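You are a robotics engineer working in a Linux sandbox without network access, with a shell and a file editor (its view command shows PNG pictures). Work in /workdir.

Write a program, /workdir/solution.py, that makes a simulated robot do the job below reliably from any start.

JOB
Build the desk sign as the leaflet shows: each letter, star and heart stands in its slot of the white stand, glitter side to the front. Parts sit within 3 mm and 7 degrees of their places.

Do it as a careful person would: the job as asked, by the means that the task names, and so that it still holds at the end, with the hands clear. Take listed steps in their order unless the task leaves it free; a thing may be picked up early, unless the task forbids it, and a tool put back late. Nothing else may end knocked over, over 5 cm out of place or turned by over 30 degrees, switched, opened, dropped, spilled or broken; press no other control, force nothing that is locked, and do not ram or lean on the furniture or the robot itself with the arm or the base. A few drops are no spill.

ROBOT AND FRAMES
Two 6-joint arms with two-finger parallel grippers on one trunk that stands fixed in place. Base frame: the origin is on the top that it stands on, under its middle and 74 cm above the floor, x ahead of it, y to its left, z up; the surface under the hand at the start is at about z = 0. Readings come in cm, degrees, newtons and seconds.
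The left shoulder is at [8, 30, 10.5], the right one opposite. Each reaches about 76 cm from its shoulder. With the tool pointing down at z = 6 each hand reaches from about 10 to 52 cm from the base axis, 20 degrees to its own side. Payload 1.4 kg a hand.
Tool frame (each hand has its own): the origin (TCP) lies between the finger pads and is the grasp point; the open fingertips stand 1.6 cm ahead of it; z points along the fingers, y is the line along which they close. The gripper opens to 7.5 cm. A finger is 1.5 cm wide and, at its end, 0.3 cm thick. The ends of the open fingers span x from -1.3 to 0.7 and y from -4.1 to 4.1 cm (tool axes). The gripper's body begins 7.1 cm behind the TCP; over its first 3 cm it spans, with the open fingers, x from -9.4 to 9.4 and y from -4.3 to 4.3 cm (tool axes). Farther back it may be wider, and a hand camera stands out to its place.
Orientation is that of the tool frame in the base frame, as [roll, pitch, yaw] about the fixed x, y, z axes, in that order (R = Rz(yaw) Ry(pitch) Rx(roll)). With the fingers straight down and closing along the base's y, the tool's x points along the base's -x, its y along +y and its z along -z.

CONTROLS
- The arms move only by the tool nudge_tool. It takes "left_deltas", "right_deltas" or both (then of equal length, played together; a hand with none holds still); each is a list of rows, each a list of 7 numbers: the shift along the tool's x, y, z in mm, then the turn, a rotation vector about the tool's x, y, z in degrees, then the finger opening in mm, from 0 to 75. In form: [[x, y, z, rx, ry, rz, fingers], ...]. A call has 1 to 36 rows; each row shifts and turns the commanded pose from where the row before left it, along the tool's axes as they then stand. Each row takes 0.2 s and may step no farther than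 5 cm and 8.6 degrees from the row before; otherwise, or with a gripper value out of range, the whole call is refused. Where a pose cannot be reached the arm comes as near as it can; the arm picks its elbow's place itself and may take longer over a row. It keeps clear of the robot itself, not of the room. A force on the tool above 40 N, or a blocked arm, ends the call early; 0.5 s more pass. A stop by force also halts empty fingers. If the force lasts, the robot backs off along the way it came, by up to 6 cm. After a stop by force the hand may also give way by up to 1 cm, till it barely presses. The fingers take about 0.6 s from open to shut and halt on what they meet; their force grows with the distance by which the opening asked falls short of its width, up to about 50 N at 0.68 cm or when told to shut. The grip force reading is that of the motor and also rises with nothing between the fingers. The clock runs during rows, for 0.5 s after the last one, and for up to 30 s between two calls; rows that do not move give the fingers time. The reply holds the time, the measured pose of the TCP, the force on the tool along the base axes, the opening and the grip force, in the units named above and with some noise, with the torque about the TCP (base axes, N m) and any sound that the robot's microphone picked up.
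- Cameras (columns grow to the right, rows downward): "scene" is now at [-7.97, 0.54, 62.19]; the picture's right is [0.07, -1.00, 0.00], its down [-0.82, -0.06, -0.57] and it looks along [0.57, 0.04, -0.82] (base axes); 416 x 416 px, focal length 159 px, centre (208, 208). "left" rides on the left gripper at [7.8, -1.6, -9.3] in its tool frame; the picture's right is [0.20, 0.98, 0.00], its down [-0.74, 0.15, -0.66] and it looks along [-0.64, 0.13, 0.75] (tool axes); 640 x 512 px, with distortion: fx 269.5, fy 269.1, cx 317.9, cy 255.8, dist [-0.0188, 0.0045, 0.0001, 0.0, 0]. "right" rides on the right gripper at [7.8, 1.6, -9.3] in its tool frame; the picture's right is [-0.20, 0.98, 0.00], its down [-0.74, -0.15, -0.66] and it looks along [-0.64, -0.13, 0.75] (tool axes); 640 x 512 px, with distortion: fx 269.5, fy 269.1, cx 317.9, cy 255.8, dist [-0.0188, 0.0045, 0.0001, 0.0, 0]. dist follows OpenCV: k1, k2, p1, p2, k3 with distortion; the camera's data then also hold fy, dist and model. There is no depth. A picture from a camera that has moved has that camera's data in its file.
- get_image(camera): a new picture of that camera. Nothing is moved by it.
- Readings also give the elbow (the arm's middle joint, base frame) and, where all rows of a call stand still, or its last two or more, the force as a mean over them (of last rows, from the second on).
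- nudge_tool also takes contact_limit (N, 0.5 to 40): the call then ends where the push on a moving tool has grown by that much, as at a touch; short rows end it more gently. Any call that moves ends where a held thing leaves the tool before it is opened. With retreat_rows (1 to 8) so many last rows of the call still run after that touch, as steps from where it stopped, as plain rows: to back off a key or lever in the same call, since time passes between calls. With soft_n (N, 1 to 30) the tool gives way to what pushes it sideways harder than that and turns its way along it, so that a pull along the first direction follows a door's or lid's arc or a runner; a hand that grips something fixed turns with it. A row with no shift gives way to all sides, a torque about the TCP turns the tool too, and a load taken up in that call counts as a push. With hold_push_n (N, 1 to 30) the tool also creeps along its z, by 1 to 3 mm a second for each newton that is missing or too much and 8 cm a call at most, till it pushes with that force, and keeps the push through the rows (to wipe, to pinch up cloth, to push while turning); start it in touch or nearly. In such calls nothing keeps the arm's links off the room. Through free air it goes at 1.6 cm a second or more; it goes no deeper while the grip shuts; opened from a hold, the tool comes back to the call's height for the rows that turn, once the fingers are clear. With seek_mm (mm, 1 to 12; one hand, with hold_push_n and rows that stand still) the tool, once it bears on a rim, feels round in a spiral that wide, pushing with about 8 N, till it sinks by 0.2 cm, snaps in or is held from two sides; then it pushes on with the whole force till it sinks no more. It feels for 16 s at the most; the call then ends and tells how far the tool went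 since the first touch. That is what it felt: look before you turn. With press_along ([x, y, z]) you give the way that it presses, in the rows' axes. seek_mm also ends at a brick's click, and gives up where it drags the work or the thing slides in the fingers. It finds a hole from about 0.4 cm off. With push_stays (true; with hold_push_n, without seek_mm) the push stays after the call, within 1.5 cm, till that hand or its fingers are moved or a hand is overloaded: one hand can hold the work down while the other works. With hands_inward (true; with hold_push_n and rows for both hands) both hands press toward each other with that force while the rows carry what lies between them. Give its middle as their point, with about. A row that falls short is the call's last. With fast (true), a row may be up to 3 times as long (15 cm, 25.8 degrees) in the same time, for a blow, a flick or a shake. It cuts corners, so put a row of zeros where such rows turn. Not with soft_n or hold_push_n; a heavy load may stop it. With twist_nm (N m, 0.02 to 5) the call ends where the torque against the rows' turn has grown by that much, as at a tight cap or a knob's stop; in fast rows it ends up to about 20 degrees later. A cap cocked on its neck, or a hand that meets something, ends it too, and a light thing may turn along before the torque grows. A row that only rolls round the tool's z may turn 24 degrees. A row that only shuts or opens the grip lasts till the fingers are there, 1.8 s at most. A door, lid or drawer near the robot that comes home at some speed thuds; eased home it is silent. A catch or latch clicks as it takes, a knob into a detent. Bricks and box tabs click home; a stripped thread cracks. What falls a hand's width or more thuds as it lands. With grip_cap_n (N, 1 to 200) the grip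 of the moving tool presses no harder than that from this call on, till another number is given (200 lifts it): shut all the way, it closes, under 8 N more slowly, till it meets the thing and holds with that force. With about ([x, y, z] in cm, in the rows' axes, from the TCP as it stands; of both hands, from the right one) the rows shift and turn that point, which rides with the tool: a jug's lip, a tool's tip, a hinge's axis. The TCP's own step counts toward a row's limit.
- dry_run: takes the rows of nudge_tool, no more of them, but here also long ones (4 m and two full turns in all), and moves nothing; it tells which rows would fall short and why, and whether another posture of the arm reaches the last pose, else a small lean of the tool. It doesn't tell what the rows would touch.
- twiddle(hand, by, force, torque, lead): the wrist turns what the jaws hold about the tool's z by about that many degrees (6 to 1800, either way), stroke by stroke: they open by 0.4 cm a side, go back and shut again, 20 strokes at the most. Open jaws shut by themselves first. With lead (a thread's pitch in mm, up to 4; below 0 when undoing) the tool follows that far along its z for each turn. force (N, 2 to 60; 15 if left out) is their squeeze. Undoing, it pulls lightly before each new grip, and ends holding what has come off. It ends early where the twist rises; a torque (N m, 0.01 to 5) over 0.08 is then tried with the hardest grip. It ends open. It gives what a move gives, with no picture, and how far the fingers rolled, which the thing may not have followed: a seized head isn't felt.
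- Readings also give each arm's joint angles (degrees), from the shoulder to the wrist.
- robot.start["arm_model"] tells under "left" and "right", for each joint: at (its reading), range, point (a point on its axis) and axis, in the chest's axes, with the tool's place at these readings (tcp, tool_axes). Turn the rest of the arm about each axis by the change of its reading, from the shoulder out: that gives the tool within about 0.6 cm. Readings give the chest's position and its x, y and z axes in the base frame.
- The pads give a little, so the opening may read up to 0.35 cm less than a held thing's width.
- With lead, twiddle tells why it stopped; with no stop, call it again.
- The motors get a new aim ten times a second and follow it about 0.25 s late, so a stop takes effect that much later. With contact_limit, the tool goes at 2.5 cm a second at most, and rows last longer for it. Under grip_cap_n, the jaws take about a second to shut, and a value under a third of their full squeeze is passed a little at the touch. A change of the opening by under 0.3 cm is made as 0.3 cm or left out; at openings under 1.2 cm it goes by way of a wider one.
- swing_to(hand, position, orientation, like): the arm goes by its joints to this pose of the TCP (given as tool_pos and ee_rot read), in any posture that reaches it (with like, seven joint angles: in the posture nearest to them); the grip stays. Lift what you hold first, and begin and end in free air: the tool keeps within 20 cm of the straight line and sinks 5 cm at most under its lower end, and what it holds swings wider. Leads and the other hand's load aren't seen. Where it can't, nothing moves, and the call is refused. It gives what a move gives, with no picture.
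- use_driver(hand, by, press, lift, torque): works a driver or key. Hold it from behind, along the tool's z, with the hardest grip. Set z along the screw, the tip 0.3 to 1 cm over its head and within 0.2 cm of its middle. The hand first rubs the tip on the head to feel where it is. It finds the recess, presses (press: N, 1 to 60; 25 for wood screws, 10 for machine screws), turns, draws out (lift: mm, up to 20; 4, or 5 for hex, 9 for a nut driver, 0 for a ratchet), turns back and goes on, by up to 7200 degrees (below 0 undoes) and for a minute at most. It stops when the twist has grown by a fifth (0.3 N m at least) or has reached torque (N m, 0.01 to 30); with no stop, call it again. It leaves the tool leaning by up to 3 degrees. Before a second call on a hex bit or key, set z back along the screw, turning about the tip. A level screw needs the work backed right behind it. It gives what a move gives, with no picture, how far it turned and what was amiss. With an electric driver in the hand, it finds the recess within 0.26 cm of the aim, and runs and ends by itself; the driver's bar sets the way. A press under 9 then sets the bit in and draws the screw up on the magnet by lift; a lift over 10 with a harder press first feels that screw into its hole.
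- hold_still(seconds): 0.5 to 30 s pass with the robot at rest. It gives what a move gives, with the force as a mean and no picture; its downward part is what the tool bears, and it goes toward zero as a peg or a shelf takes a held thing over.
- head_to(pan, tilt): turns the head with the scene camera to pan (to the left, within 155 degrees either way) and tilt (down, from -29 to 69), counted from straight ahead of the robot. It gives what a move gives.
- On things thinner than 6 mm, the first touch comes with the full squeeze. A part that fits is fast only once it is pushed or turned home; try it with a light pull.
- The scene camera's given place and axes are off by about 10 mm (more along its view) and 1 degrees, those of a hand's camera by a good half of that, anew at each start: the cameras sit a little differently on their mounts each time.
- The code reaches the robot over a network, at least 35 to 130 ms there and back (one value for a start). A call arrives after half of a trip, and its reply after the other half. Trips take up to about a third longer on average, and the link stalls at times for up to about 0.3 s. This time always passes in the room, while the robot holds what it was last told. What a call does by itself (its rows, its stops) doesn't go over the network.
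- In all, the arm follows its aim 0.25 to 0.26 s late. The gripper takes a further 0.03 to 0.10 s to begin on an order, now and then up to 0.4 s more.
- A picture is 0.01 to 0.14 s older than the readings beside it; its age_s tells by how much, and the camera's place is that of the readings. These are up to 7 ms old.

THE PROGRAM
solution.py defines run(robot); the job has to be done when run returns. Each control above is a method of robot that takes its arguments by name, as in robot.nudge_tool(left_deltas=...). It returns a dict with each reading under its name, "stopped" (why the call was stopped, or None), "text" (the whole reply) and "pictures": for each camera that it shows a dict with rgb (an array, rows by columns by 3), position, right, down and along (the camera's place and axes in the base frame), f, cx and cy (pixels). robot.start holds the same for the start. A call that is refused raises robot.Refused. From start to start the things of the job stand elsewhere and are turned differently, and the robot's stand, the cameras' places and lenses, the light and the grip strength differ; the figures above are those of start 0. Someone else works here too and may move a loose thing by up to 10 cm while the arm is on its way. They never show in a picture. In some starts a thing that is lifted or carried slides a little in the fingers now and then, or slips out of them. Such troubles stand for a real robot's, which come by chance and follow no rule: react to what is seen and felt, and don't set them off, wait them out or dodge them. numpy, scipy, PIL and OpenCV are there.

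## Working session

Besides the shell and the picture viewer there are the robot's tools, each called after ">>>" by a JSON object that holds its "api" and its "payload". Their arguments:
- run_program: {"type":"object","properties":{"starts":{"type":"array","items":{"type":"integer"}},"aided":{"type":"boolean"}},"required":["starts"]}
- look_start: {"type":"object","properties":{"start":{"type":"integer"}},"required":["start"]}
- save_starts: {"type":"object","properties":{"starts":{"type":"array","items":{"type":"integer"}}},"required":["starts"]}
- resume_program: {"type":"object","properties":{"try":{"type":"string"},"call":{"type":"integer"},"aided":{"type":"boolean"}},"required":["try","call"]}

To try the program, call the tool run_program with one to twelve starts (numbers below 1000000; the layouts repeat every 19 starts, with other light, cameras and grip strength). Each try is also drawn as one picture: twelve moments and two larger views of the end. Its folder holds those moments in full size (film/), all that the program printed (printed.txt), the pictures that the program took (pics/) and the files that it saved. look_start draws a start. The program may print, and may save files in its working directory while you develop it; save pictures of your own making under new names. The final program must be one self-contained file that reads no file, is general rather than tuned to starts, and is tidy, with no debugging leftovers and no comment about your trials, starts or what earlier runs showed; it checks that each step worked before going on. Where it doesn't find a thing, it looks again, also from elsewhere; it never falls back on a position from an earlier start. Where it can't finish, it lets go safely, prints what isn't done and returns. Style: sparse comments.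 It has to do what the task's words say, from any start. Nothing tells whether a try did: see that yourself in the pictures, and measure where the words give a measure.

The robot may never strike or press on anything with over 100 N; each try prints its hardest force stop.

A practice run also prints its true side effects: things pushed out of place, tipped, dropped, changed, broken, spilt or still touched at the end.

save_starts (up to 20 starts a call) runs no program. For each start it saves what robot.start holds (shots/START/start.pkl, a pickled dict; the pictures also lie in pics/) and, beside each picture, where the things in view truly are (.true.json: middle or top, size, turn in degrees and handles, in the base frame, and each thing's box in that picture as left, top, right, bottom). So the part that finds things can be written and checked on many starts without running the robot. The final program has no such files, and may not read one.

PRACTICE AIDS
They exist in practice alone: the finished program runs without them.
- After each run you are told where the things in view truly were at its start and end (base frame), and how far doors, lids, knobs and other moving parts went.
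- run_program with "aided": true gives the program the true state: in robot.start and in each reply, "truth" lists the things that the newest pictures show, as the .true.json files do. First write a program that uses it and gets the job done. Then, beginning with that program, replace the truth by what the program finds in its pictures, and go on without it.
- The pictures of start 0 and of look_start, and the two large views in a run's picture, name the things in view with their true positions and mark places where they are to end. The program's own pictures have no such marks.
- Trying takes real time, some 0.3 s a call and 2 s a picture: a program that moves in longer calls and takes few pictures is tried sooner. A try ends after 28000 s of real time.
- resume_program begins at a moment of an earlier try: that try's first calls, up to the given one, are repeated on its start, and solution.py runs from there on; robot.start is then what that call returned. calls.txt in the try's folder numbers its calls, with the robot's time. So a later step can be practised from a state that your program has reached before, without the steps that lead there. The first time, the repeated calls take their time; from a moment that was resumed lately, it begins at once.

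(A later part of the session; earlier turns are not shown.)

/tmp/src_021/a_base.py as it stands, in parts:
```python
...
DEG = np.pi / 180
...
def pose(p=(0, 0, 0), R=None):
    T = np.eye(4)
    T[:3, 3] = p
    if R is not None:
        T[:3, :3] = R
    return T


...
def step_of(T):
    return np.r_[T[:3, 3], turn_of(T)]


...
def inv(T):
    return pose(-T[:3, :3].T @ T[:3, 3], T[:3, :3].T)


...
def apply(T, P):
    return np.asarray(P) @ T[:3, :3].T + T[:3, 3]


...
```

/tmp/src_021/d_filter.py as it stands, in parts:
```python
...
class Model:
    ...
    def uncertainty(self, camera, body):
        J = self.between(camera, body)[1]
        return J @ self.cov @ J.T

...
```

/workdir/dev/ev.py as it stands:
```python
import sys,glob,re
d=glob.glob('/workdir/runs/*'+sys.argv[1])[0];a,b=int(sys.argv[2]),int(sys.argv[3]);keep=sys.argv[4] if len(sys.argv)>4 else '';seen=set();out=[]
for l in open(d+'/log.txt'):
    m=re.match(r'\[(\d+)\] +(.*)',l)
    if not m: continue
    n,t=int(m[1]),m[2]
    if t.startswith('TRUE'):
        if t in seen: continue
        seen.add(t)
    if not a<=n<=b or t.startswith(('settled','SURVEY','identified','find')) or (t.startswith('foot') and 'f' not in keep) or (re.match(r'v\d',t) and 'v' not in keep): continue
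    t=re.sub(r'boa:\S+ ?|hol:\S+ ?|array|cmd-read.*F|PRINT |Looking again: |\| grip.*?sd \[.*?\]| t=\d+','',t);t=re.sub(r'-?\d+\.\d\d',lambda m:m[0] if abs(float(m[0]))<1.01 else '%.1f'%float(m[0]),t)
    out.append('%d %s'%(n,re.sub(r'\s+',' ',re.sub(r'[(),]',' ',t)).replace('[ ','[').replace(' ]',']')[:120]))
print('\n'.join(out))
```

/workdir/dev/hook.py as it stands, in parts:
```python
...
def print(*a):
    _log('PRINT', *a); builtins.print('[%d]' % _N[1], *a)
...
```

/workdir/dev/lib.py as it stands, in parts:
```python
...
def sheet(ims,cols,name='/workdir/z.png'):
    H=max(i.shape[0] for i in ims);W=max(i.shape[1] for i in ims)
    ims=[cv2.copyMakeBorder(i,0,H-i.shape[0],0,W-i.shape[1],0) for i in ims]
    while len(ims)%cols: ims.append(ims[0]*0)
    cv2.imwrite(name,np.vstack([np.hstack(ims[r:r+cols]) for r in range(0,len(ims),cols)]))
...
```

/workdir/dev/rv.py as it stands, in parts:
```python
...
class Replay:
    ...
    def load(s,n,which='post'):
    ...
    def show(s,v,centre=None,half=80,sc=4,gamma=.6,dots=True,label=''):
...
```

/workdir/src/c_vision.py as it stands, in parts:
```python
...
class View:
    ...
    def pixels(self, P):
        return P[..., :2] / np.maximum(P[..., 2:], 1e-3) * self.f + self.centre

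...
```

>>> {"api": "run_program", "payload": {"starts": [122,121,106,110], "aided": true}}

```text
start 122: the program ran to its end; ended at 1598 s after 950 calls; force stops 0; side effects: none; picture: runs/023_start122/film.png
truly, at the start (base frame, cm): sign stand middle [27.0, -0.8, 3.9], turned -90.0 degrees; standing star middle [24.0, -26.7, 4.1], turned -90.0 degrees; standing v letter middle [33.0, -30.3, 4.0], turned -90.0 degrees; standing o letter middle [24.0, -33.9, 4.2], turned -90.0 degrees; standing t letter middle [24.0, 25.1, 4.0], turned 90.0 degrees; standing e letter middle [33.0, 35.5, 4.0], turned -90.0 degrees; standing star middle [33.0, 28.7, 4.1], turned -90.0 degrees; standing u letter middle [33.0, 21.9, 4.1], turned 90.0 degrees; standing s letter middle [33.0, -23.5, 4.1], turned 90.0 degrees; standing a letter middle [24.0, 32.3, 4.1], turned -90.0 degrees; standing heart middle [33.0, -37.1, 3.9], turned -90.0 degrees; letter holder middle [28.5, 28.7, 1.7], turned -90.0 degrees; letter holder middle [28.5, -30.3, 1.7], turned -90.0 degrees; work board middle [34.0, -0.8, 0.4], turned -90.0 degrees; sign leaflet middle [62.9, -2.1, 13.3], turned -90.0 degrees
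truly, at the end (base frame, cm): sign stand middle [27.0, -0.8, 3.9], turned -90.0 degrees; standing star middle [29.4, 12.2, 8.6], turned -90.0 degrees; standing v letter middle [29.4, 7.0, 8.5], turned -90.0 degrees; standing o letter middle [29.4, 1.8, 8.7], turned -90.0 degrees; standing t letter middle [29.4, -3.4, 8.5], turned -90.0 degrees; standing e letter middle [29.4, -8.6, 8.5], turned -90.0 degrees; standing star middle [29.4, -13.8, 8.6], turned -90.0 degrees; standing u letter middle [24.3, 7.0, 4.6], turned -90.0 degrees; standing s letter middle [24.3, 1.8, 4.6], turned -90.0 degrees; standing a letter middle [24.3, -3.4, 4.6], turned -90.0 degrees; standing heart middle [38.1, -61.2, 0.6], turned -99.0 degrees; letter holder middle [28.6, 28.7, 1.7], turned -90.0 degrees; letter holder middle [28.4, -30.3, 1.7], turned -90.0 degrees; work board middle [34.0, -0.8, 0.4], turned -90.0 degrees
[511] Looking again: the right hand was stopped: stopped in row 13 (right hand): the held thing left the tool; the commanded pose is now the measured one.
[577] Looking again: no way was found to pass on the S.
[597] Looking again: the S isn't where it was.
[776] Looking again: the right hand was stopped: stopped in row 8 (right hand): the held thing left the tool; the commanded pose is now the measured one.
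[857] Looking again: no way was found to take up the heart.
[917] Looking again: no way was found to take up the heart.
[944] Looking again: no way was found to take up the heart.
[950] Not done: heart.
[950] real 1664 cpu 184 {'survey': 8, 'pick': 11, 'land': 48, 'inspect': 18, 'recover': 4, 'gather': 1, 'pass': 4, 'confirm': 1}

start 121: the program ran to its end; ended at 1076 s after 642 calls; force stops 0; side effects: none; picture: runs/023_start121/film.png
truly, at the start (base frame, cm): sign stand middle [28.6, 7.7, 3.9], turned 64.0 degrees; standing star middle [24.0, -16.7, 4.1], turned -90.0 degrees; standing v letter middle [33.0, -20.3, 4.0], turned -90.0 degrees; standing o letter middle [24.0, -23.9, 4.2], turned -90.0 degrees; standing t letter middle [24.0, 35.1, 4.0], turned 90.0 degrees; standing e letter middle [33.0, 45.5, 4.0], turned -90.0 degrees; standing star middle [33.0, 38.7, 4.1], turned -90.0 degrees; standing u letter middle [33.0, 31.9, 4.1], turned 90.0 degrees; standing s letter middle [33.0, -13.5, 4.1], turned 90.0 degrees; standing heart middle [33.0, -27.1, 3.9], turned -90.0 degrees; letter holder middle [28.5, 38.7, 1.7], turned -90.0 degrees; letter holder middle [28.5, -20.3, 1.7], turned -90.0 degrees; work board middle [34.0, 9.2, 0.4], turned -90.0 degrees; sign leaflet middle [62.5, 9.2, 13.3], turned -90.0 degrees
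truly, at the end (base frame, cm): sign stand middle [28.6, 7.7, 3.9], turned 64.0 degrees; standing star middle [20.8, -2.9, 8.6], turned 64.0 degrees; standing v letter middle [23.1, 1.7, 8.5], turned 64.0 degrees; standing o letter middle [25.3, 6.4, 8.7], turned 64.0 degrees; standing t letter middle [27.6, 11.1, 8.5], turned 64.0 degrees; standing e letter middle [29.8, 15.8, 8.5], turned 64.0 degrees; standing star middle [32.1, 20.4, 8.6], turned 64.0 degrees; standing u letter middle [27.7, -0.5, 4.6], turned 64.0 degrees; standing s letter middle [29.9, 4.2, 4.6], turned 64.0 degrees; standing a letter middle [32.2, 8.9, 4.6], turned 64.0 degrees; standing heart middle [34.4, 13.5, 4.4], turned 64.0 degrees; letter holder middle [28.5, 38.7, 1.7], turned -90.0 degrees; letter holder middle [28.5, -20.3, 1.7], turned -90.0 degrees; work board middle [34.0, 9.2, 0.4], turned -90.0 degrees; sign leaflet middle [62.5, 9.2, 13.3], turned -90.0 degrees
[228] Looking again: the stand isn't where it was.
[642] The sign is built.
[642] real 1226 cpu 83 {'survey': 2, 'pick': 11, 'inspect': 10, 'land': 46, 'confirm': 3}

start 106: the program ran to its end; ended at 786 s after 475 calls; force stops 0; side effects: none; picture: runs/023_start106/film.png
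truly, at the start (base frame, cm): sign stand middle [35.6, 9.6, 3.9], turned 95.0 degrees; standing star middle [29.0, -16.7, 4.1], turned -90.0 degrees; standing v letter middle [38.0, -20.3, 4.0], turned -90.0 degrees; standing o letter middle [29.0, -23.9, 4.2], turned -90.0 degrees; standing t letter middle [29.0, 35.1, 4.0], turned 90.0 degrees; standing e letter middle [38.0, 45.5, 4.0], turned -90.0 degrees; standing star middle [38.0, 38.7, 4.1], turned -90.0 degrees; standing u letter middle [38.0, 31.9, 4.1], turned 90.0 degrees; standing s letter middle [38.0, -13.5, 4.1], turned 90.0 degrees; standing a letter middle [29.0, 42.3, 4.1], turned -90.0 degrees; standing heart middle [38.0, -27.1, 3.9], turned -90.0 degrees; letter holder middle [33.5, 38.7, 1.7], turned -90.0 degrees; letter holder middle [33.5, -20.3, 1.7], turned -90.0 degrees; work board middle [39.0, 9.2, 0.4], turned -90.0 degrees; sign leaflet middle [67.5, 9.3, 13.3], turned -90.0 degrees
truly, at the end (base frame, cm): sign stand middle [35.6, 9.6, 3.9], turned 95.0 degrees; standing star middle [34.4, -3.6, 8.6], turned 95.0 degrees; standing v letter middle [33.9, 1.6, 8.5], turned 95.0 degrees; standing o letter middle [33.5, 6.8, 8.7], turned 95.0 degrees; standing t letter middle [33.0, 12.0, 8.5], turned 95.0 degrees; standing e letter middle [32.5, 17.2, 8.5], turned 95.0 degrees; standing star middle [32.0, 22.4, 8.6], turned 95.0 degrees; standing u letter middle [39.0, 2.1, 4.6], turned 95.0 degrees; standing s letter middle [38.5, 7.3, 4.6], turned 95.0 degrees; standing a letter middle [38.1, 12.4, 4.6], turned 95.0 degrees; standing heart middle [37.6, 17.6, 4.4], turned 95.0 degrees; letter holder middle [33.8, 38.7, 1.7], turned -90.0 degrees; letter holder middle [33.8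, -20.3, 1.7], turned -90.0 degrees; work board middle [39.0, 9.2, 0.4], turned -90.0 degrees
[475] The sign is built.
[475] real 863 cpu 62 {'survey': 1, 'pick': 12, 'land': 36, 'inspect': 3, 'confirm': 2}

start 110: the program ran to its end; ended at 651 s after 393 calls; force stops 0; side effects: none; picture: runs/023_start110/film.png
truly, at the start (base frame, cm): sign stand middle [27.0, -0.8, 3.9], turned -90.0 degrees; standing star middle [24.0, -26.7, 4.1], turned -90.0 degrees; standing v letter middle [33.0, -30.3, 4.0], turned -90.0 degrees; standing o letter middle [24.0, -33.9, 4.2], turned -90.0 degrees; standing t letter middle [24.0, 25.1, 4.0], turned 90.0 degrees; standing e letter middle [33.0, 35.5, 4.0], turned -90.0 degrees; standing star middle [33.0, 28.7, 4.1], turned -90.0 degrees; standing u letter middle [33.0, 21.9, 4.1], turned 90.0 degrees; standing s letter middle [33.0, -23.5, 4.1], turned 90.0 degrees; standing a letter middle [24.0, 32.3, 4.1], turned -90.0 degrees; standing heart middle [33.0, -37.1, 3.9], turned -90.0 degrees; letter holder middle [28.5, 28.7, 1.7], turned -90.0 degrees; letter holder middle [28.5, -30.3, 1.7], turned -90.0 degrees; work board middle [34.0, -0.8, 0.4], turned -90.0 degrees; sign leaflet middle [62.5, -0.8, 13.3], turned -90.0 degrees
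truly, at the end (base frame, cm): sign stand middle [27.0, -0.8, 3.9], turned -90.0 degrees; standing star middle [29.4, 12.2, 8.6], turned -90.0 degrees; standing v letter middle [29.4, 7.0, 8.5], turned -90.0 degrees; standing o letter middle [29.4, 1.8, 8.7], turned -90.0 degrees; standing t letter middle [29.4, -3.4, 8.5], turned -90.0 degrees; standing e letter middle [29.4, -8.6, 8.5], turned -90.0 degrees; standing star middle [29.4, -13.8, 8.6], turned -90.0 degrees; standing u letter middle [24.3, 7.0, 4.6], turned -90.0 degrees; standing s letter middle [24.3, 1.8, 4.6], turned -90.0 degrees; standing a letter middle [24.3, -3.4, 4.6], turned -90.0 degrees; standing heart middle [24.3, -8.6, 4.4], turned -90.0 degrees; letter holder middle [28.8, 28.7, 1.7], turned -89.0 degrees; letter holder middle [28.9, -30.3, 1.7], turned -91.0 degrees; work board middle [34.0, -0.8, 0.4], turned -90.0 degrees
[393] The sign is built.
[393] real 743 cpu 53 {'survey': 1, 'pick': 10, 'land': 26, 'inspect': 2, 'confirm': 1}
```

```bash
cd /workdir; grep -h "CORRUPT\|INSPECTED" runs/023_start1{06,10,21}/log.txt | cut -c1-80; python dev/ev.py 023_start122 0 780 | grep -v "closed\|seated" | cut -c1-110
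```

```text
[92] CORRUPT [ 0.53  0.    0.87  0.   -0.94  0.  ] True
[105]   INSPECTED [ 0.09 -0.17  0.8  -0.15 -0.28 -0.02]
[286] CORRUPT [-5.01  0.    1.14  0.    7.33 -0.  ] True
[299]   INSPECTED [-0.53 -0.04  1.43  0.02  0.17  0.06]
[330] CORRUPT [-3.81 -0.    0.42 -0.    2.37 -0.  ] False
[367] CORRUPT [ 1.92  0.   -0.59  0.   -3.4   0.  ] False
[404] CORRUPT [-1.83  0.    1.29  0.    4.   -0.  ] False
[437] CORRUPT [ 5.61  0.    1.86  0.   -6.84  0.01] True
[450]   INSPECTED [-0.95 -0.1   1.11  0.06  0.16  0.05]
[142] CORRUPT [ 1.76  0.   -0.65  0.   -2.49 -0.  ] False
[271] CORRUPT [-1.83 -0.    1.05 -0.    4.58  0.  ] True
[284]   INSPECTED [-2.68  0.04  0.94  0.08 -0.51  0.02]
[365]   INSPECTED [-1.93  0.26  0.25 -0.07  0.04 -0.09]
[41] CORRUPT [ 5.83  0.    0.67 -0.   -9.25  0.  ] False
[61]   INSPECTED [-1.34 -0.01 -2.98  0.05 -1.6   0.  ]
[88]   INSPECTED [ -0.27   0.05 -12.14   0.25  -4.49   0.09]
[177] CORRUPT [-4.72  0.    0.99  0.    5.84 -0.  ] False
[225]   INSPECTED [-0.91 -0.2   1.07 -0.14  0.7   0.02]
[250]   INSPECTED [-0.26 -0.25  1.05 -0.18  0.38  0.03]
[281] CORRUPT [ 4.75 -0.   -0.46 -0.   -7.79 -0.  ] False
[300]   INSPECTED [ 0.37  0.09 -3.39 -0.36  0.35  0.01]
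[330] CORRUPT [-2.95  0.    1.22  0.    0.18  0.  ] False
[374] CORRUPT [ 4.84  0.   -0.45  0.   -5.36  0.  ] False
[401]   INSPECTED [ 0.43 -0.    1.16 -0.2   0.3   0.05]
[432] CORRUPT [-4.07 -0.    2.3  -0.01  9.07 -0.  ] True
[445]   INSPECTED [ 0.82  0.   -1.9  -0.01 -1.21 -0.  ]
[482] CORRUPT [-3.79 -0.    1.32 -0.    4.48 -0.  ] True
[495]   INSPECTED [-0.06 -0.21 -0.24 -0.08  0.56 -0.11]
[560]   INSPECTED [-0.48 -0.34 -2.64 -0.05 -0.7  -0.05]
[611]   INSPECTED [-0.02 -0.03 -5.    0.02 -1.09 -0.05]
28 PICK V right 1 20 from 16
43 CORRUPT [7.4 0. 1.6 0. -12.8 0.02] False
43 PLACE V 1 0
62 INSPECT True
69 refit True [-6.6 0.07 0.37 0.06 12.8 -0.06]
75 INSPECTED [1.2 0.05 0.22 0.04 -0.01 -0.04]
75 PLACE V 1 0
99 PICK O right 1 15 from 19
112 CORRUPT [2.0 -0. 0.87 -0. -1.6 -0.] False
112 PLACE O 2 0
146 INSPECT True
153 refit True [-0.38 0.01 -0.72 -0.01 -0.1 -0.02]
159 INSPECTED [-0.43 0.01 -0.43 -0.09 0.63 -0.09]
159 PLACE O 2 0
176 PICK T left 0 15 from 14
191 PLACE T 3 0
198 INSPECT True
205 refit True [0.35 -0.04 0.34 -0.02 -0.26 -0.]
211 INSPECTED [0.6 -0.23 0.21 -0.18 -0.64 0.04]
211 PLACE T 3 0
227 PICK E left 0 20 from 10
240 CORRUPT [-5.7 -0. -2.3 -0.01 7.9 -0.] True
240 INSPECT True
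247 refit True [4.2 -0.06 3.5 0. -7.7 -0.04]
253 INSPECTED [-1.1 -0.19 0.28 -0.07 0.15 -0.02]
253 PLACE E 4 0
268 PICK red star right 1 25 from 18
284 CORRUPT [3.4 0. -0.82 0. -4.5 0.] True
284 INSPECT True
291 refit True [-3.3 0.1 0.76 -0.09 4.5 -0.03]
297 INSPECTED [0.21 0.08 -0.39 -0.22 -0.14 -0.09]
297 PLACE red star 0 0
312 INSPECT True
319 refit True [0.6 0.14 -5.5 -0.14 0.67 0.03]
325 INSPECTED [1.1 0.24 -6.0 -0.49 0.38 -0.09]
325 PLACE red star 7 0
340 PICK red star left 0 15 from 7
355 PLACE red star 0 0
370 PICK blue star left 0 30 from 11
384 PLACE blue star 5 0
390 INSPECT True
397 refit True [0.08 -0.06 0.31 -0.16 0.37 0.04]
403 INSPECTED [0.25 -0.27 0.28 -0.48 0.17 0.15]
403 PLACE blue star 5 0
419 PICK U left 0 15 from 12
433 CORRUPT [2.5 0. 1.0 0. -2.5 0.] True
433 INSPECT True
440 refit True [-0.81 -0.08 0. 0.05 2. -0.03]
446 INSPECTED [0.93 -0.27 0.75 -0.11 0.27 -0.04]
446 PLACE U 6 0
458 !! None [0.16 -1.4 -2.3 2.9 0.38 0.06] []
459 INSPECT True
466 refit True [0.09 -0.02 -7.3 0.02 3.4 0.02]
472 INSPECTED [0.83 -0.4 -6.6 -0.2 3.7 -0.04]
472 PLACE U 6 0
494 PICK S right 1 15 from 15
509 CORRUPT [-2.1 0. -0.66 0. 2.4 0.] True
509 INSPECT True
510 reply nudge_tool stopped in row 13 right hand : the held thing left the tool; the commanded pose is now th
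511 !! stopped in row 13 right hand : the held thing left the tool; the commanded pose is now the measured one
511 the right hand was stopped: stopped in row 13 right hand : the held thing left the tool; the commanded pos
517 RECOVER S [33.2 -23.8 13.7]
518 examine [37.5 -24.3 1.6]
534 examined True [37.6 -24.3 1.4] [0. 1. -0.] None 
539 GATHER S right at [0.49 1.2 2.8] way [-0.17 -0.98 -0.] w 5.7 7.5
539 close in right at [0.49 1.2 2.8] way [-0.17 -0.98 -0.] w 5.7 [37.6 -24.3 1.4]
552 INSPECT True
554 refit True [0.17 -0.19 0.56 0.39 0.4 1.6]
554 INSPECTED [5.5 -28.1 24.4 -6.5 -124.0 -123.3]
554 PASS S right
561 close in left at [0. -1.2 1.7] way [-0. 0.98 -0.17] w 3.6 [32.7 0.95 22.1]
576 INSPECT True
577 refit True [-0.18 -0.84 0.25 0.05 2.6 -0.45]
577 INSPECTED [17.3 -0.73 24.5 -66.7 -63.9 69.2]
577 PASS S left
577 no way was found to pass on the S.
581 INSPECT True
582 refit True [-0.16 0.31 0.28 0.15 -0.77 0.77]
582 INSPECTED [16.6 -0.92 23.8 -66.4 -64.1 70.7]
582 PASS S left
589 close in right at [0. 0. 4.4] way [0.09 -0. -1.] w 1.2 [18.7 4.7 17.6]
597 the S isn't where it was.
603 INSPECT True
604 refit True [-0.6 1.3 1.6 0.44 -0.08 0.9]
604 INSPECTED [16.3 -0.89 23.5 -66.4 -63.9 70.9]
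604 PASS S left
611 close in right at [0. 0. 4.4] way [0.09 -0. -1.] w 1.2 [33.0 -4.8 27.0]
623 INSPECT True
629 refit True [0.5 0. 0.21 0.03 0.65 0.]
635 INSPECTED [2.5 -0.41 -7.2 0.15 0.45 0.01]
635 PLACE S 7 0
649 INSPECT True
656 refit True [3.1 -0. -2.8 -0.02 -1.7 0.02]
662 INSPECTED [5.5 -0.39 -10.0 0.1 -1.2 0.07]
662 PLACE S 7 0
686 PICK A left 0 15 from 13
702 INSPECT True
709 refit True [0.25 0.04 0.46 -0.13 -0.38 0.04]
715 INSPECTED [0.62 -0.09 0.25 -0.43 -0.84 0.11]
715 PLACE A 8 0
728 INSPECT True
735 refit True [-2.9 0.11 -4.5 -0.12 3.5 0.1]
741 INSPECTED [-2.4 -0.12 -4.2 -0.73 2.5 0.24]
741 PLACE A 8 0
758 PICK heart right 1 15 from 17
773 CORRUPT [1.8 -0. 0.55 0. -2.8 -0.] False
773 PLACE heart 9 0
775 reply nudge_tool stopped in row 8 right hand : the held thing left the tool; the commanded pose is now the
776 !! stopped in row 8 right hand : the held thing left the tool; the commanded pose is now the measured one 
776 the right hand was stopped: stopped in row 8 right hand : the held thing left the tool; the commanded pose
```

```bash
cd /workdir; python dev/ev.py 023_start122 776 950 | cut -c1-130; sed -n '/^ *77[3-7]/p' runs/023_start122/calls.txt | cut -c1-400; sed -n '/^ *5\(09\|1[01]\)/p' runs/023_start122/calls.txt | cut -c1-300
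```

```text
776 !! stopped in row 8 right hand : the held thing left the tool; the commanded pose is now the measured one [-0.09 0.03 -0
776 the right hand was stopped: stopped in row 8 right hand : the held thing left the tool; the commanded pose is now the me
782 RECOVER heart [33.5 -34.5 15.5]
783 examine [14.3 -37.3 0.96]
786 examined False False
786 examine [33.5 -34.5 2.]
800 examined False False
800 examine [17.5 34.6 0.94]
805 examined False False
805 examine [14.9 36.6 0.96]
810 examined False False
815 examine [52.9 -16.0 0.9]
820 examined False False
833 examine [26.3 -4.2 3.9]
854 examined True [26.5 -0.19 2.8] [-0.62 0.4 0.68] None 
857 no way was found to take up the heart.
858 RECOVER heart [26.5 -0.19 2.8]
859 examine [17.9 34.9 0.94]
862 examined False False
862 examine [26.5 -0.19 2.]
880 examined False False
880 examine [15.2 36.3 0.94]
883 examined False False
883 examine [14.4 -37.1 0.97]
888 examined False False
891 examine [27.1 2.9 3.8]
914 examined True [26. -1.8 4.6] [0.9 0.34 -0.28] None 
917 no way was found to take up the heart.
918 RECOVER heart [26. -1.8 4.6]
919 examine [16.8 -37.2 0.93]
922 examined False False
922 examine [26. -1.8 2.]
927 examined False False
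927 examine [18.0 35.1 0.94]
941 examined True [10.9 32.5 1.4] [0.83 0.49 0.28] None 
944 no way was found to take up the heart.
945 AUDIT
945 CONFIRM O
948 audited [-0.4 0.4 0.2] [-0.5 -0.4 0.] [-0.2 -0.1 0.2] [-0.2 0.5 -0.1] [-0.4 0.4 -0.3] [-0.3 0.7 -0.4] [0. 0.2 0.1] [0.1 
950 Not done: heart.
950 real 1664 cpu 184 {'survey': 8 'pick': 11 'land': 48 'inspect': 18 'recover': 4 'gather': 1 'pass': 4 'confirm': 1}
773 1272.7 s get_image
774 1273.0 s dry_run
775 1275.0 s nudge_tool
776 1275.9 s swing_to
777 1277.3 s nudge_tool
509 810.6 s get_image
510 813.9 s nudge_tool
511 814.7 s swing_to
```

View /workdir/runs/023_start122/film.png

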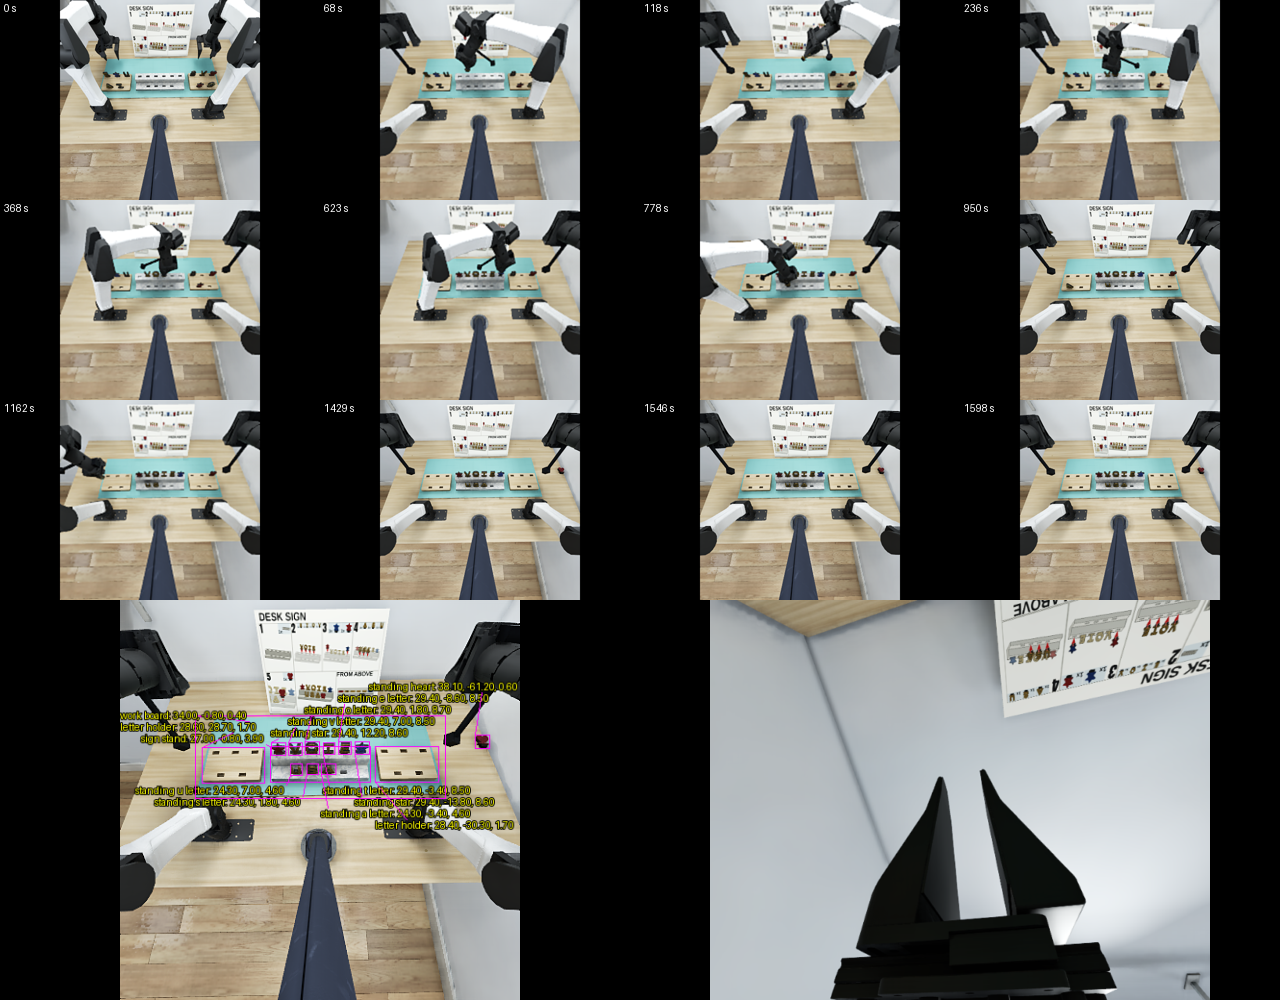

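```bash
cd /workdir; python dev/ev.py 023_start121 196 232 v | cut -c1-130; grep -n "scene" runs/023_start122/log.txt | cut -c1-60 | head -20; grep -c . runs/023_start122/log.txt; grep -l "left the tool" runs/0[12]*/log.txt | tr '\n' ' '; grep -c "FORCED" runs/01[6-9]*/log.txt | tr '\n' ' '
```

```text
198 v055 left sta:94/0.98 E:11/0.66 true [2.9 -0.06 -0.75] tilt 5/0
203 v056 left sta:96/0.97 E:11/0.57 true [2.6 -0.45 -0.77] tilt 5/0
208 v057 left sta:96/0.97 E:11/0.57 true [2.5 0.1 -0.06] tilt 5/0
212 INSPECT True
216 v058 left sta:89/1.00 E:20/0.61 true [1.2 -0.86 0.33] tilt 47/48
219 v059 right sta:75/0.83 E:31/0.91 true [-0.11 -0.85 0.1] tilt 47/47
219 v059 right sta:75/0.83 E:32/0.95 true [-0.23 -0.79 -0.25] tilt 47/47
219 refit True [0.59 -0.08 0.35 -0.08 -0.96 -0.]
222 v060 right sta:39/0.89 E:50/0.98 true [-0.07 -0.71 -0.27] tilt 47/47
223 v061 left E:18/0.84 !sta:90/0.20 !O:34/0.12 !T:36/0.26 true [0.09 -0.74 -0.36] tilt 47/47
225 INSPECTED [-0.91 -0.2 1.1 -0.14 0.7 0.02]
225 PLACE E 4 0
228 v062 left sta:129/0.99 E:15/0.81 true [1.1 -0.25 -1.4] tilt 1/1
228 the stand isn't where it was.
2:[7]   v000 scene  
3:[7]   v000 scene boa:62/0.99 
5:[7]   v000 scene boa:62/0.99 
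6:[7]   v000 scene boa:62/0.99 
7:[7]   v000 scene sta:256/1.00 boa:62/0.99 
8:[7]   v000 scene sta:158/0.94 boa:62/0.99 
10:[7]   v000 scene sta:256/1.00 boa:62/0.99 
11:[7]   v000 scene sta:256/1.00 hol:28/0.89 boa:57/1.00 
12:[7]   v000 scene sta:256/1.00 hol:33/0.83 boa:58/0.99 
14:[7]   v000 scene sta:255/1.00 hol:25/0.85 boa:57/1.00 
15:[7]   v000 scene sta:256/1.00 hol:24/0.86 hol:17/0.81 boa
16:[7]   v000 scene sta:256/1.00 hol:25/0.86 hol:36/0.86 boa
396:[517]   v142 scene sta:155/0.99 hol:147/0.98 hol:135/0.9
398:[518]   v143 scene sta:155/0.99 hol:142/0.98 hol:138/0.9
435:[581]   v158 scene sta:155/0.99 hol:143/0.97 hol:138/0.9
450:[603]   v164 scene sta:154/0.99 hol:143/0.99 hol:135/0.9
580:[782]   v211 scene sta:128/0.98 hol:159/0.98 hol:160/0.9
582:[783]   v212 scene sta:129/0.98 hol:159/0.99 hol:157/0.9
616:[858]   v230 scene sta:130/0.97 hol:158/0.99 hol:159/0.9
618:[859]   v231 scene sta:130/0.98 hol:159/0.99 hol:153/0.9
671
runs/015_start102/log.txt runs/023_start122/log.txt runs/016_start103/log.txt:0 runs/017_start110/log.txt:0 runs/017_start111/log.txt:0 runs/017_start112/log.txt:0 runs/017_start113/log.txt:0 runs/018_start114/log.txt:5 runs/018_start115/log.txt:1 runs/018_start116/log.txt:1 runs/018_start117/log.txt:4 runs/019_start116/log.txt:0 
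```

```bash
cd /workdir/dev; cat > an16.py <<'EOF'
from rv import *
r=Replay('../runs/023_start121');ims=[r.show(r.load(n),None,sc=1,label=str(n)) for n in (58,61)]
r=Replay('../runs/023_start122');ims+=[r.show(r.load(n),None,sc=1.3,label=str(n),dots=False,gamma=1) for n in (0,212)]
sheet(ims,2)
EOF
python an16.py
```

```text
(no output)
```

View /workdir/z.png

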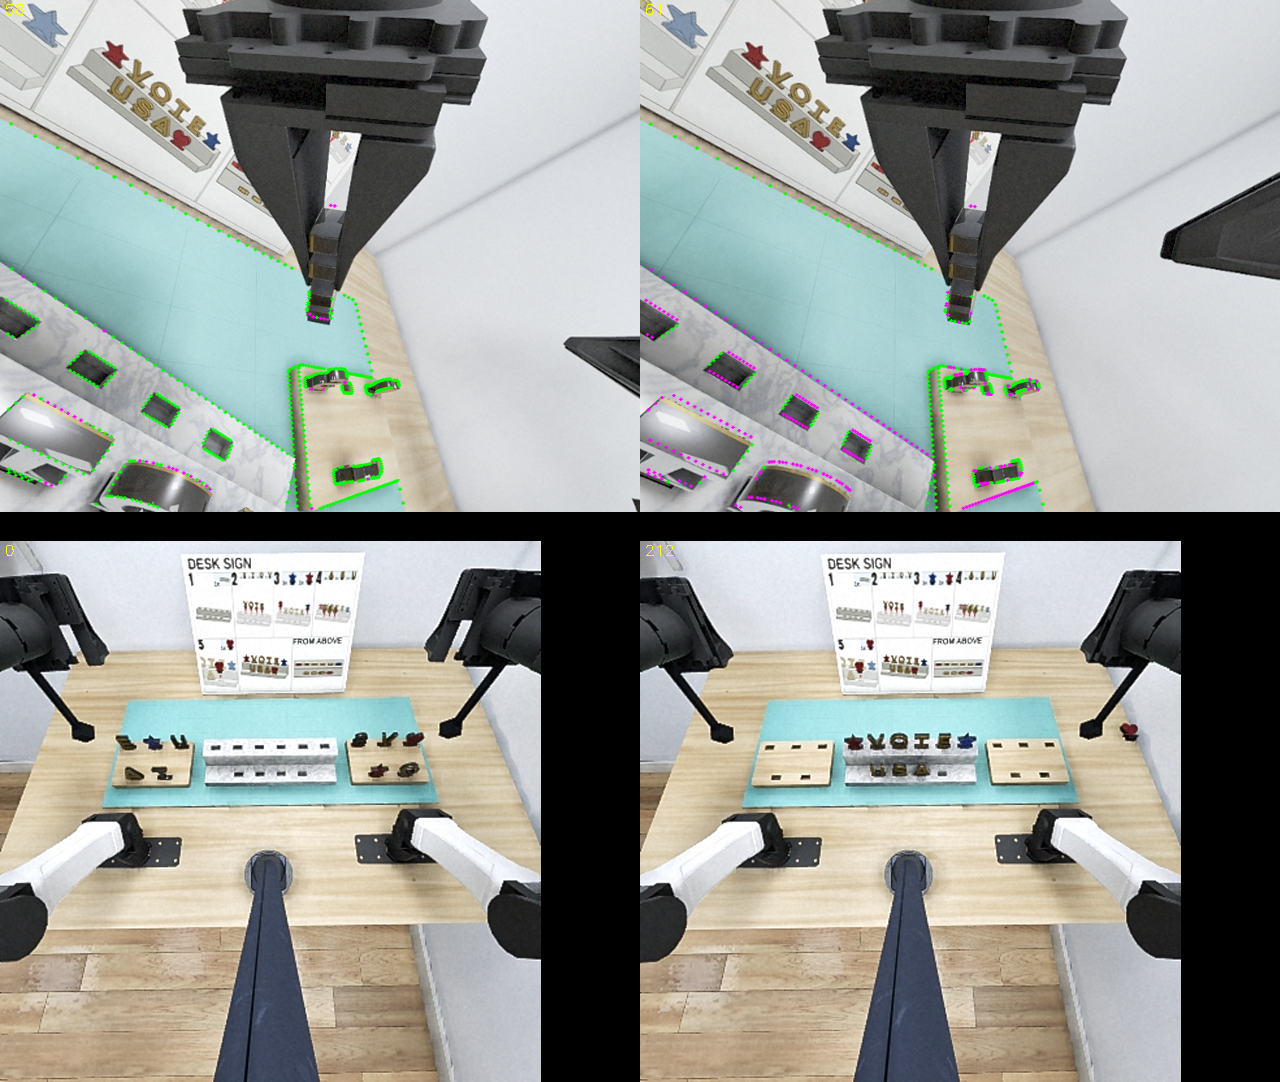

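```bash
cd /workdir/dev; cat > an17.py <<'EOF'
from rv import *
r=Replay('../runs/023_start121');w=r.w;h=w.hands[0];S=[]
for n,which in ((58,'pre'),(58,'post'),(59,'post'),(60,'post'),(61,'pre'),(61,'post')):
    v=r.load(n,which);T=inv(w.stand.pose())@h.camera.pose();S.append(T)
    print(n,which,h.joints.read/DEG,step_of(inv(S[min(1,len(S)-1)])@T)*np.r_[[10]*3,[1/DEG]*3],np.sqrt(np.diag(w.model.uncertainty(h.camera,w.stand)))*np.r_[[10]*3,[1/DEG]*3])
a,b=r.load(58).tones[300:500,0:300,0],r.load(61).tones[300:500,0:300,0]
print(cv2.phaseCorrelate(np.float64(a),np.float64(b)))
ims=[]
for run in ('023_start122','023_start121','023_start106'):
    r=Replay('../runs/'+run);w=r.w;v=r.load(0);im=cv2.resize(v.rgb.astype(np.uint8),None,fx=1.5,fy=1.5)[...,::-1].copy()
    for x,z,c in ((65,-.8,(0,0,255)),(-65,-.8,(0,0,255)),(70,-74.8,(255,0,0)),(80,-74.8,(0,160,0))):
        for u in v.pixels(apply(inv(v.T)@w.board.pose(),[(x,y,z) for y in range(-90,50,4)])): cv2.circle(im,tuple(np.int32(u*1.5)),1,c,-1)
    for u in v.pixels(apply(inv(v.T)@w.board.pose(),[(x,y,-.8) for y in (40,-40) for x in range(-70,70,4)])): cv2.circle(im,tuple(np.int32(u*1.5)),1,(255,0,255),-1)
    ims.append(im)
sheet(ims,2)
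EOF
python an17.py
```

```text
58 pre [-22.67   9.97  90.07  57.86  46.57 -12.63] [0. 0. 0. 0. 0. 0.] [2.01 1.95 0.96 0.31 0.26 0.4 ]
58 post [-22.67   9.97  90.07  57.86  46.57 -12.63] [0. 0. 0. 0. 0. 0.] [0.17 0.18 0.28 0.07 0.07 0.09]
59 post [-22.67   9.97  90.07  57.86  46.57 -12.63] [-0.03 -0.01 -0.02 -0.01  0.01  0.  ] [0.16 0.18 0.26 0.07 0.07 0.08]
60 post [-22.67   9.97  90.07  57.86  46.57 -12.63] [-0.01 -0.02 -0.02 -0.01  0.01  0.01] [0.16 0.18 0.25 0.07 0.07 0.08]
61 pre [-22.65   9.98  90.06  57.81  46.59 -12.64] [ 0.02  0.13  0.11 -0.06 -0.01 -0.01] [0.16 0.18 0.25 0.07 0.07 0.08]
61 post [-22.65   9.98  90.06  57.81  46.59 -12.64] [ 0.03  0.17 -0.07 -0.08 -0.04 -0.01] [0.16 0.17 0.24 0.06 0.06 0.08]
((-0.008711927696111843, -0.12126647492792131), 0.8496327605816987)
```

```bash
cd /workdir/dev; python - <<'EOF'
from rv import *
r=Replay('../runs/023_start121')
A,B=r.load(58),r.load(61)
for y0,y1,x0,x1 in ((0,200,400,640),(20,160,230,350),(250,450,420,620)):
    print(cv2.phaseCorrelate(np.float64(A.tones[y0:y1,x0:x1,0]),np.float64(B.tones[y0:y1,x0:x1,0])))
print(A.pic.get('age_s'),B.pic.get('age_s'))
EOF
sed -n '/^ *\(21[2-9]\|22[0-3]\) /p' ../runs/023_start121/calls.txt
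```

```text
((0.7807593278347014, -0.5644422864485819), 0.38361007875614467)
((0.5707901343191395, -1.9206800312080503), 0.9583712829352415)
((0.39492655067954274, -0.9110547546934384), 0.9243440099572519)
0.121 0.127
212 356.1 s nudge_tool
213 359.0 s nudge_tool
214 359.1 s dry_run
215 364.4 s nudge_tool
216 364.5 s get_image
217 365.5 s dry_run
218 368.3 s nudge_tool
219 368.4 s get_image
220 369.6 s dry_run
221 371.6 s nudge_tool
222 371.8 s get_image
223 372.2 s get_image
```

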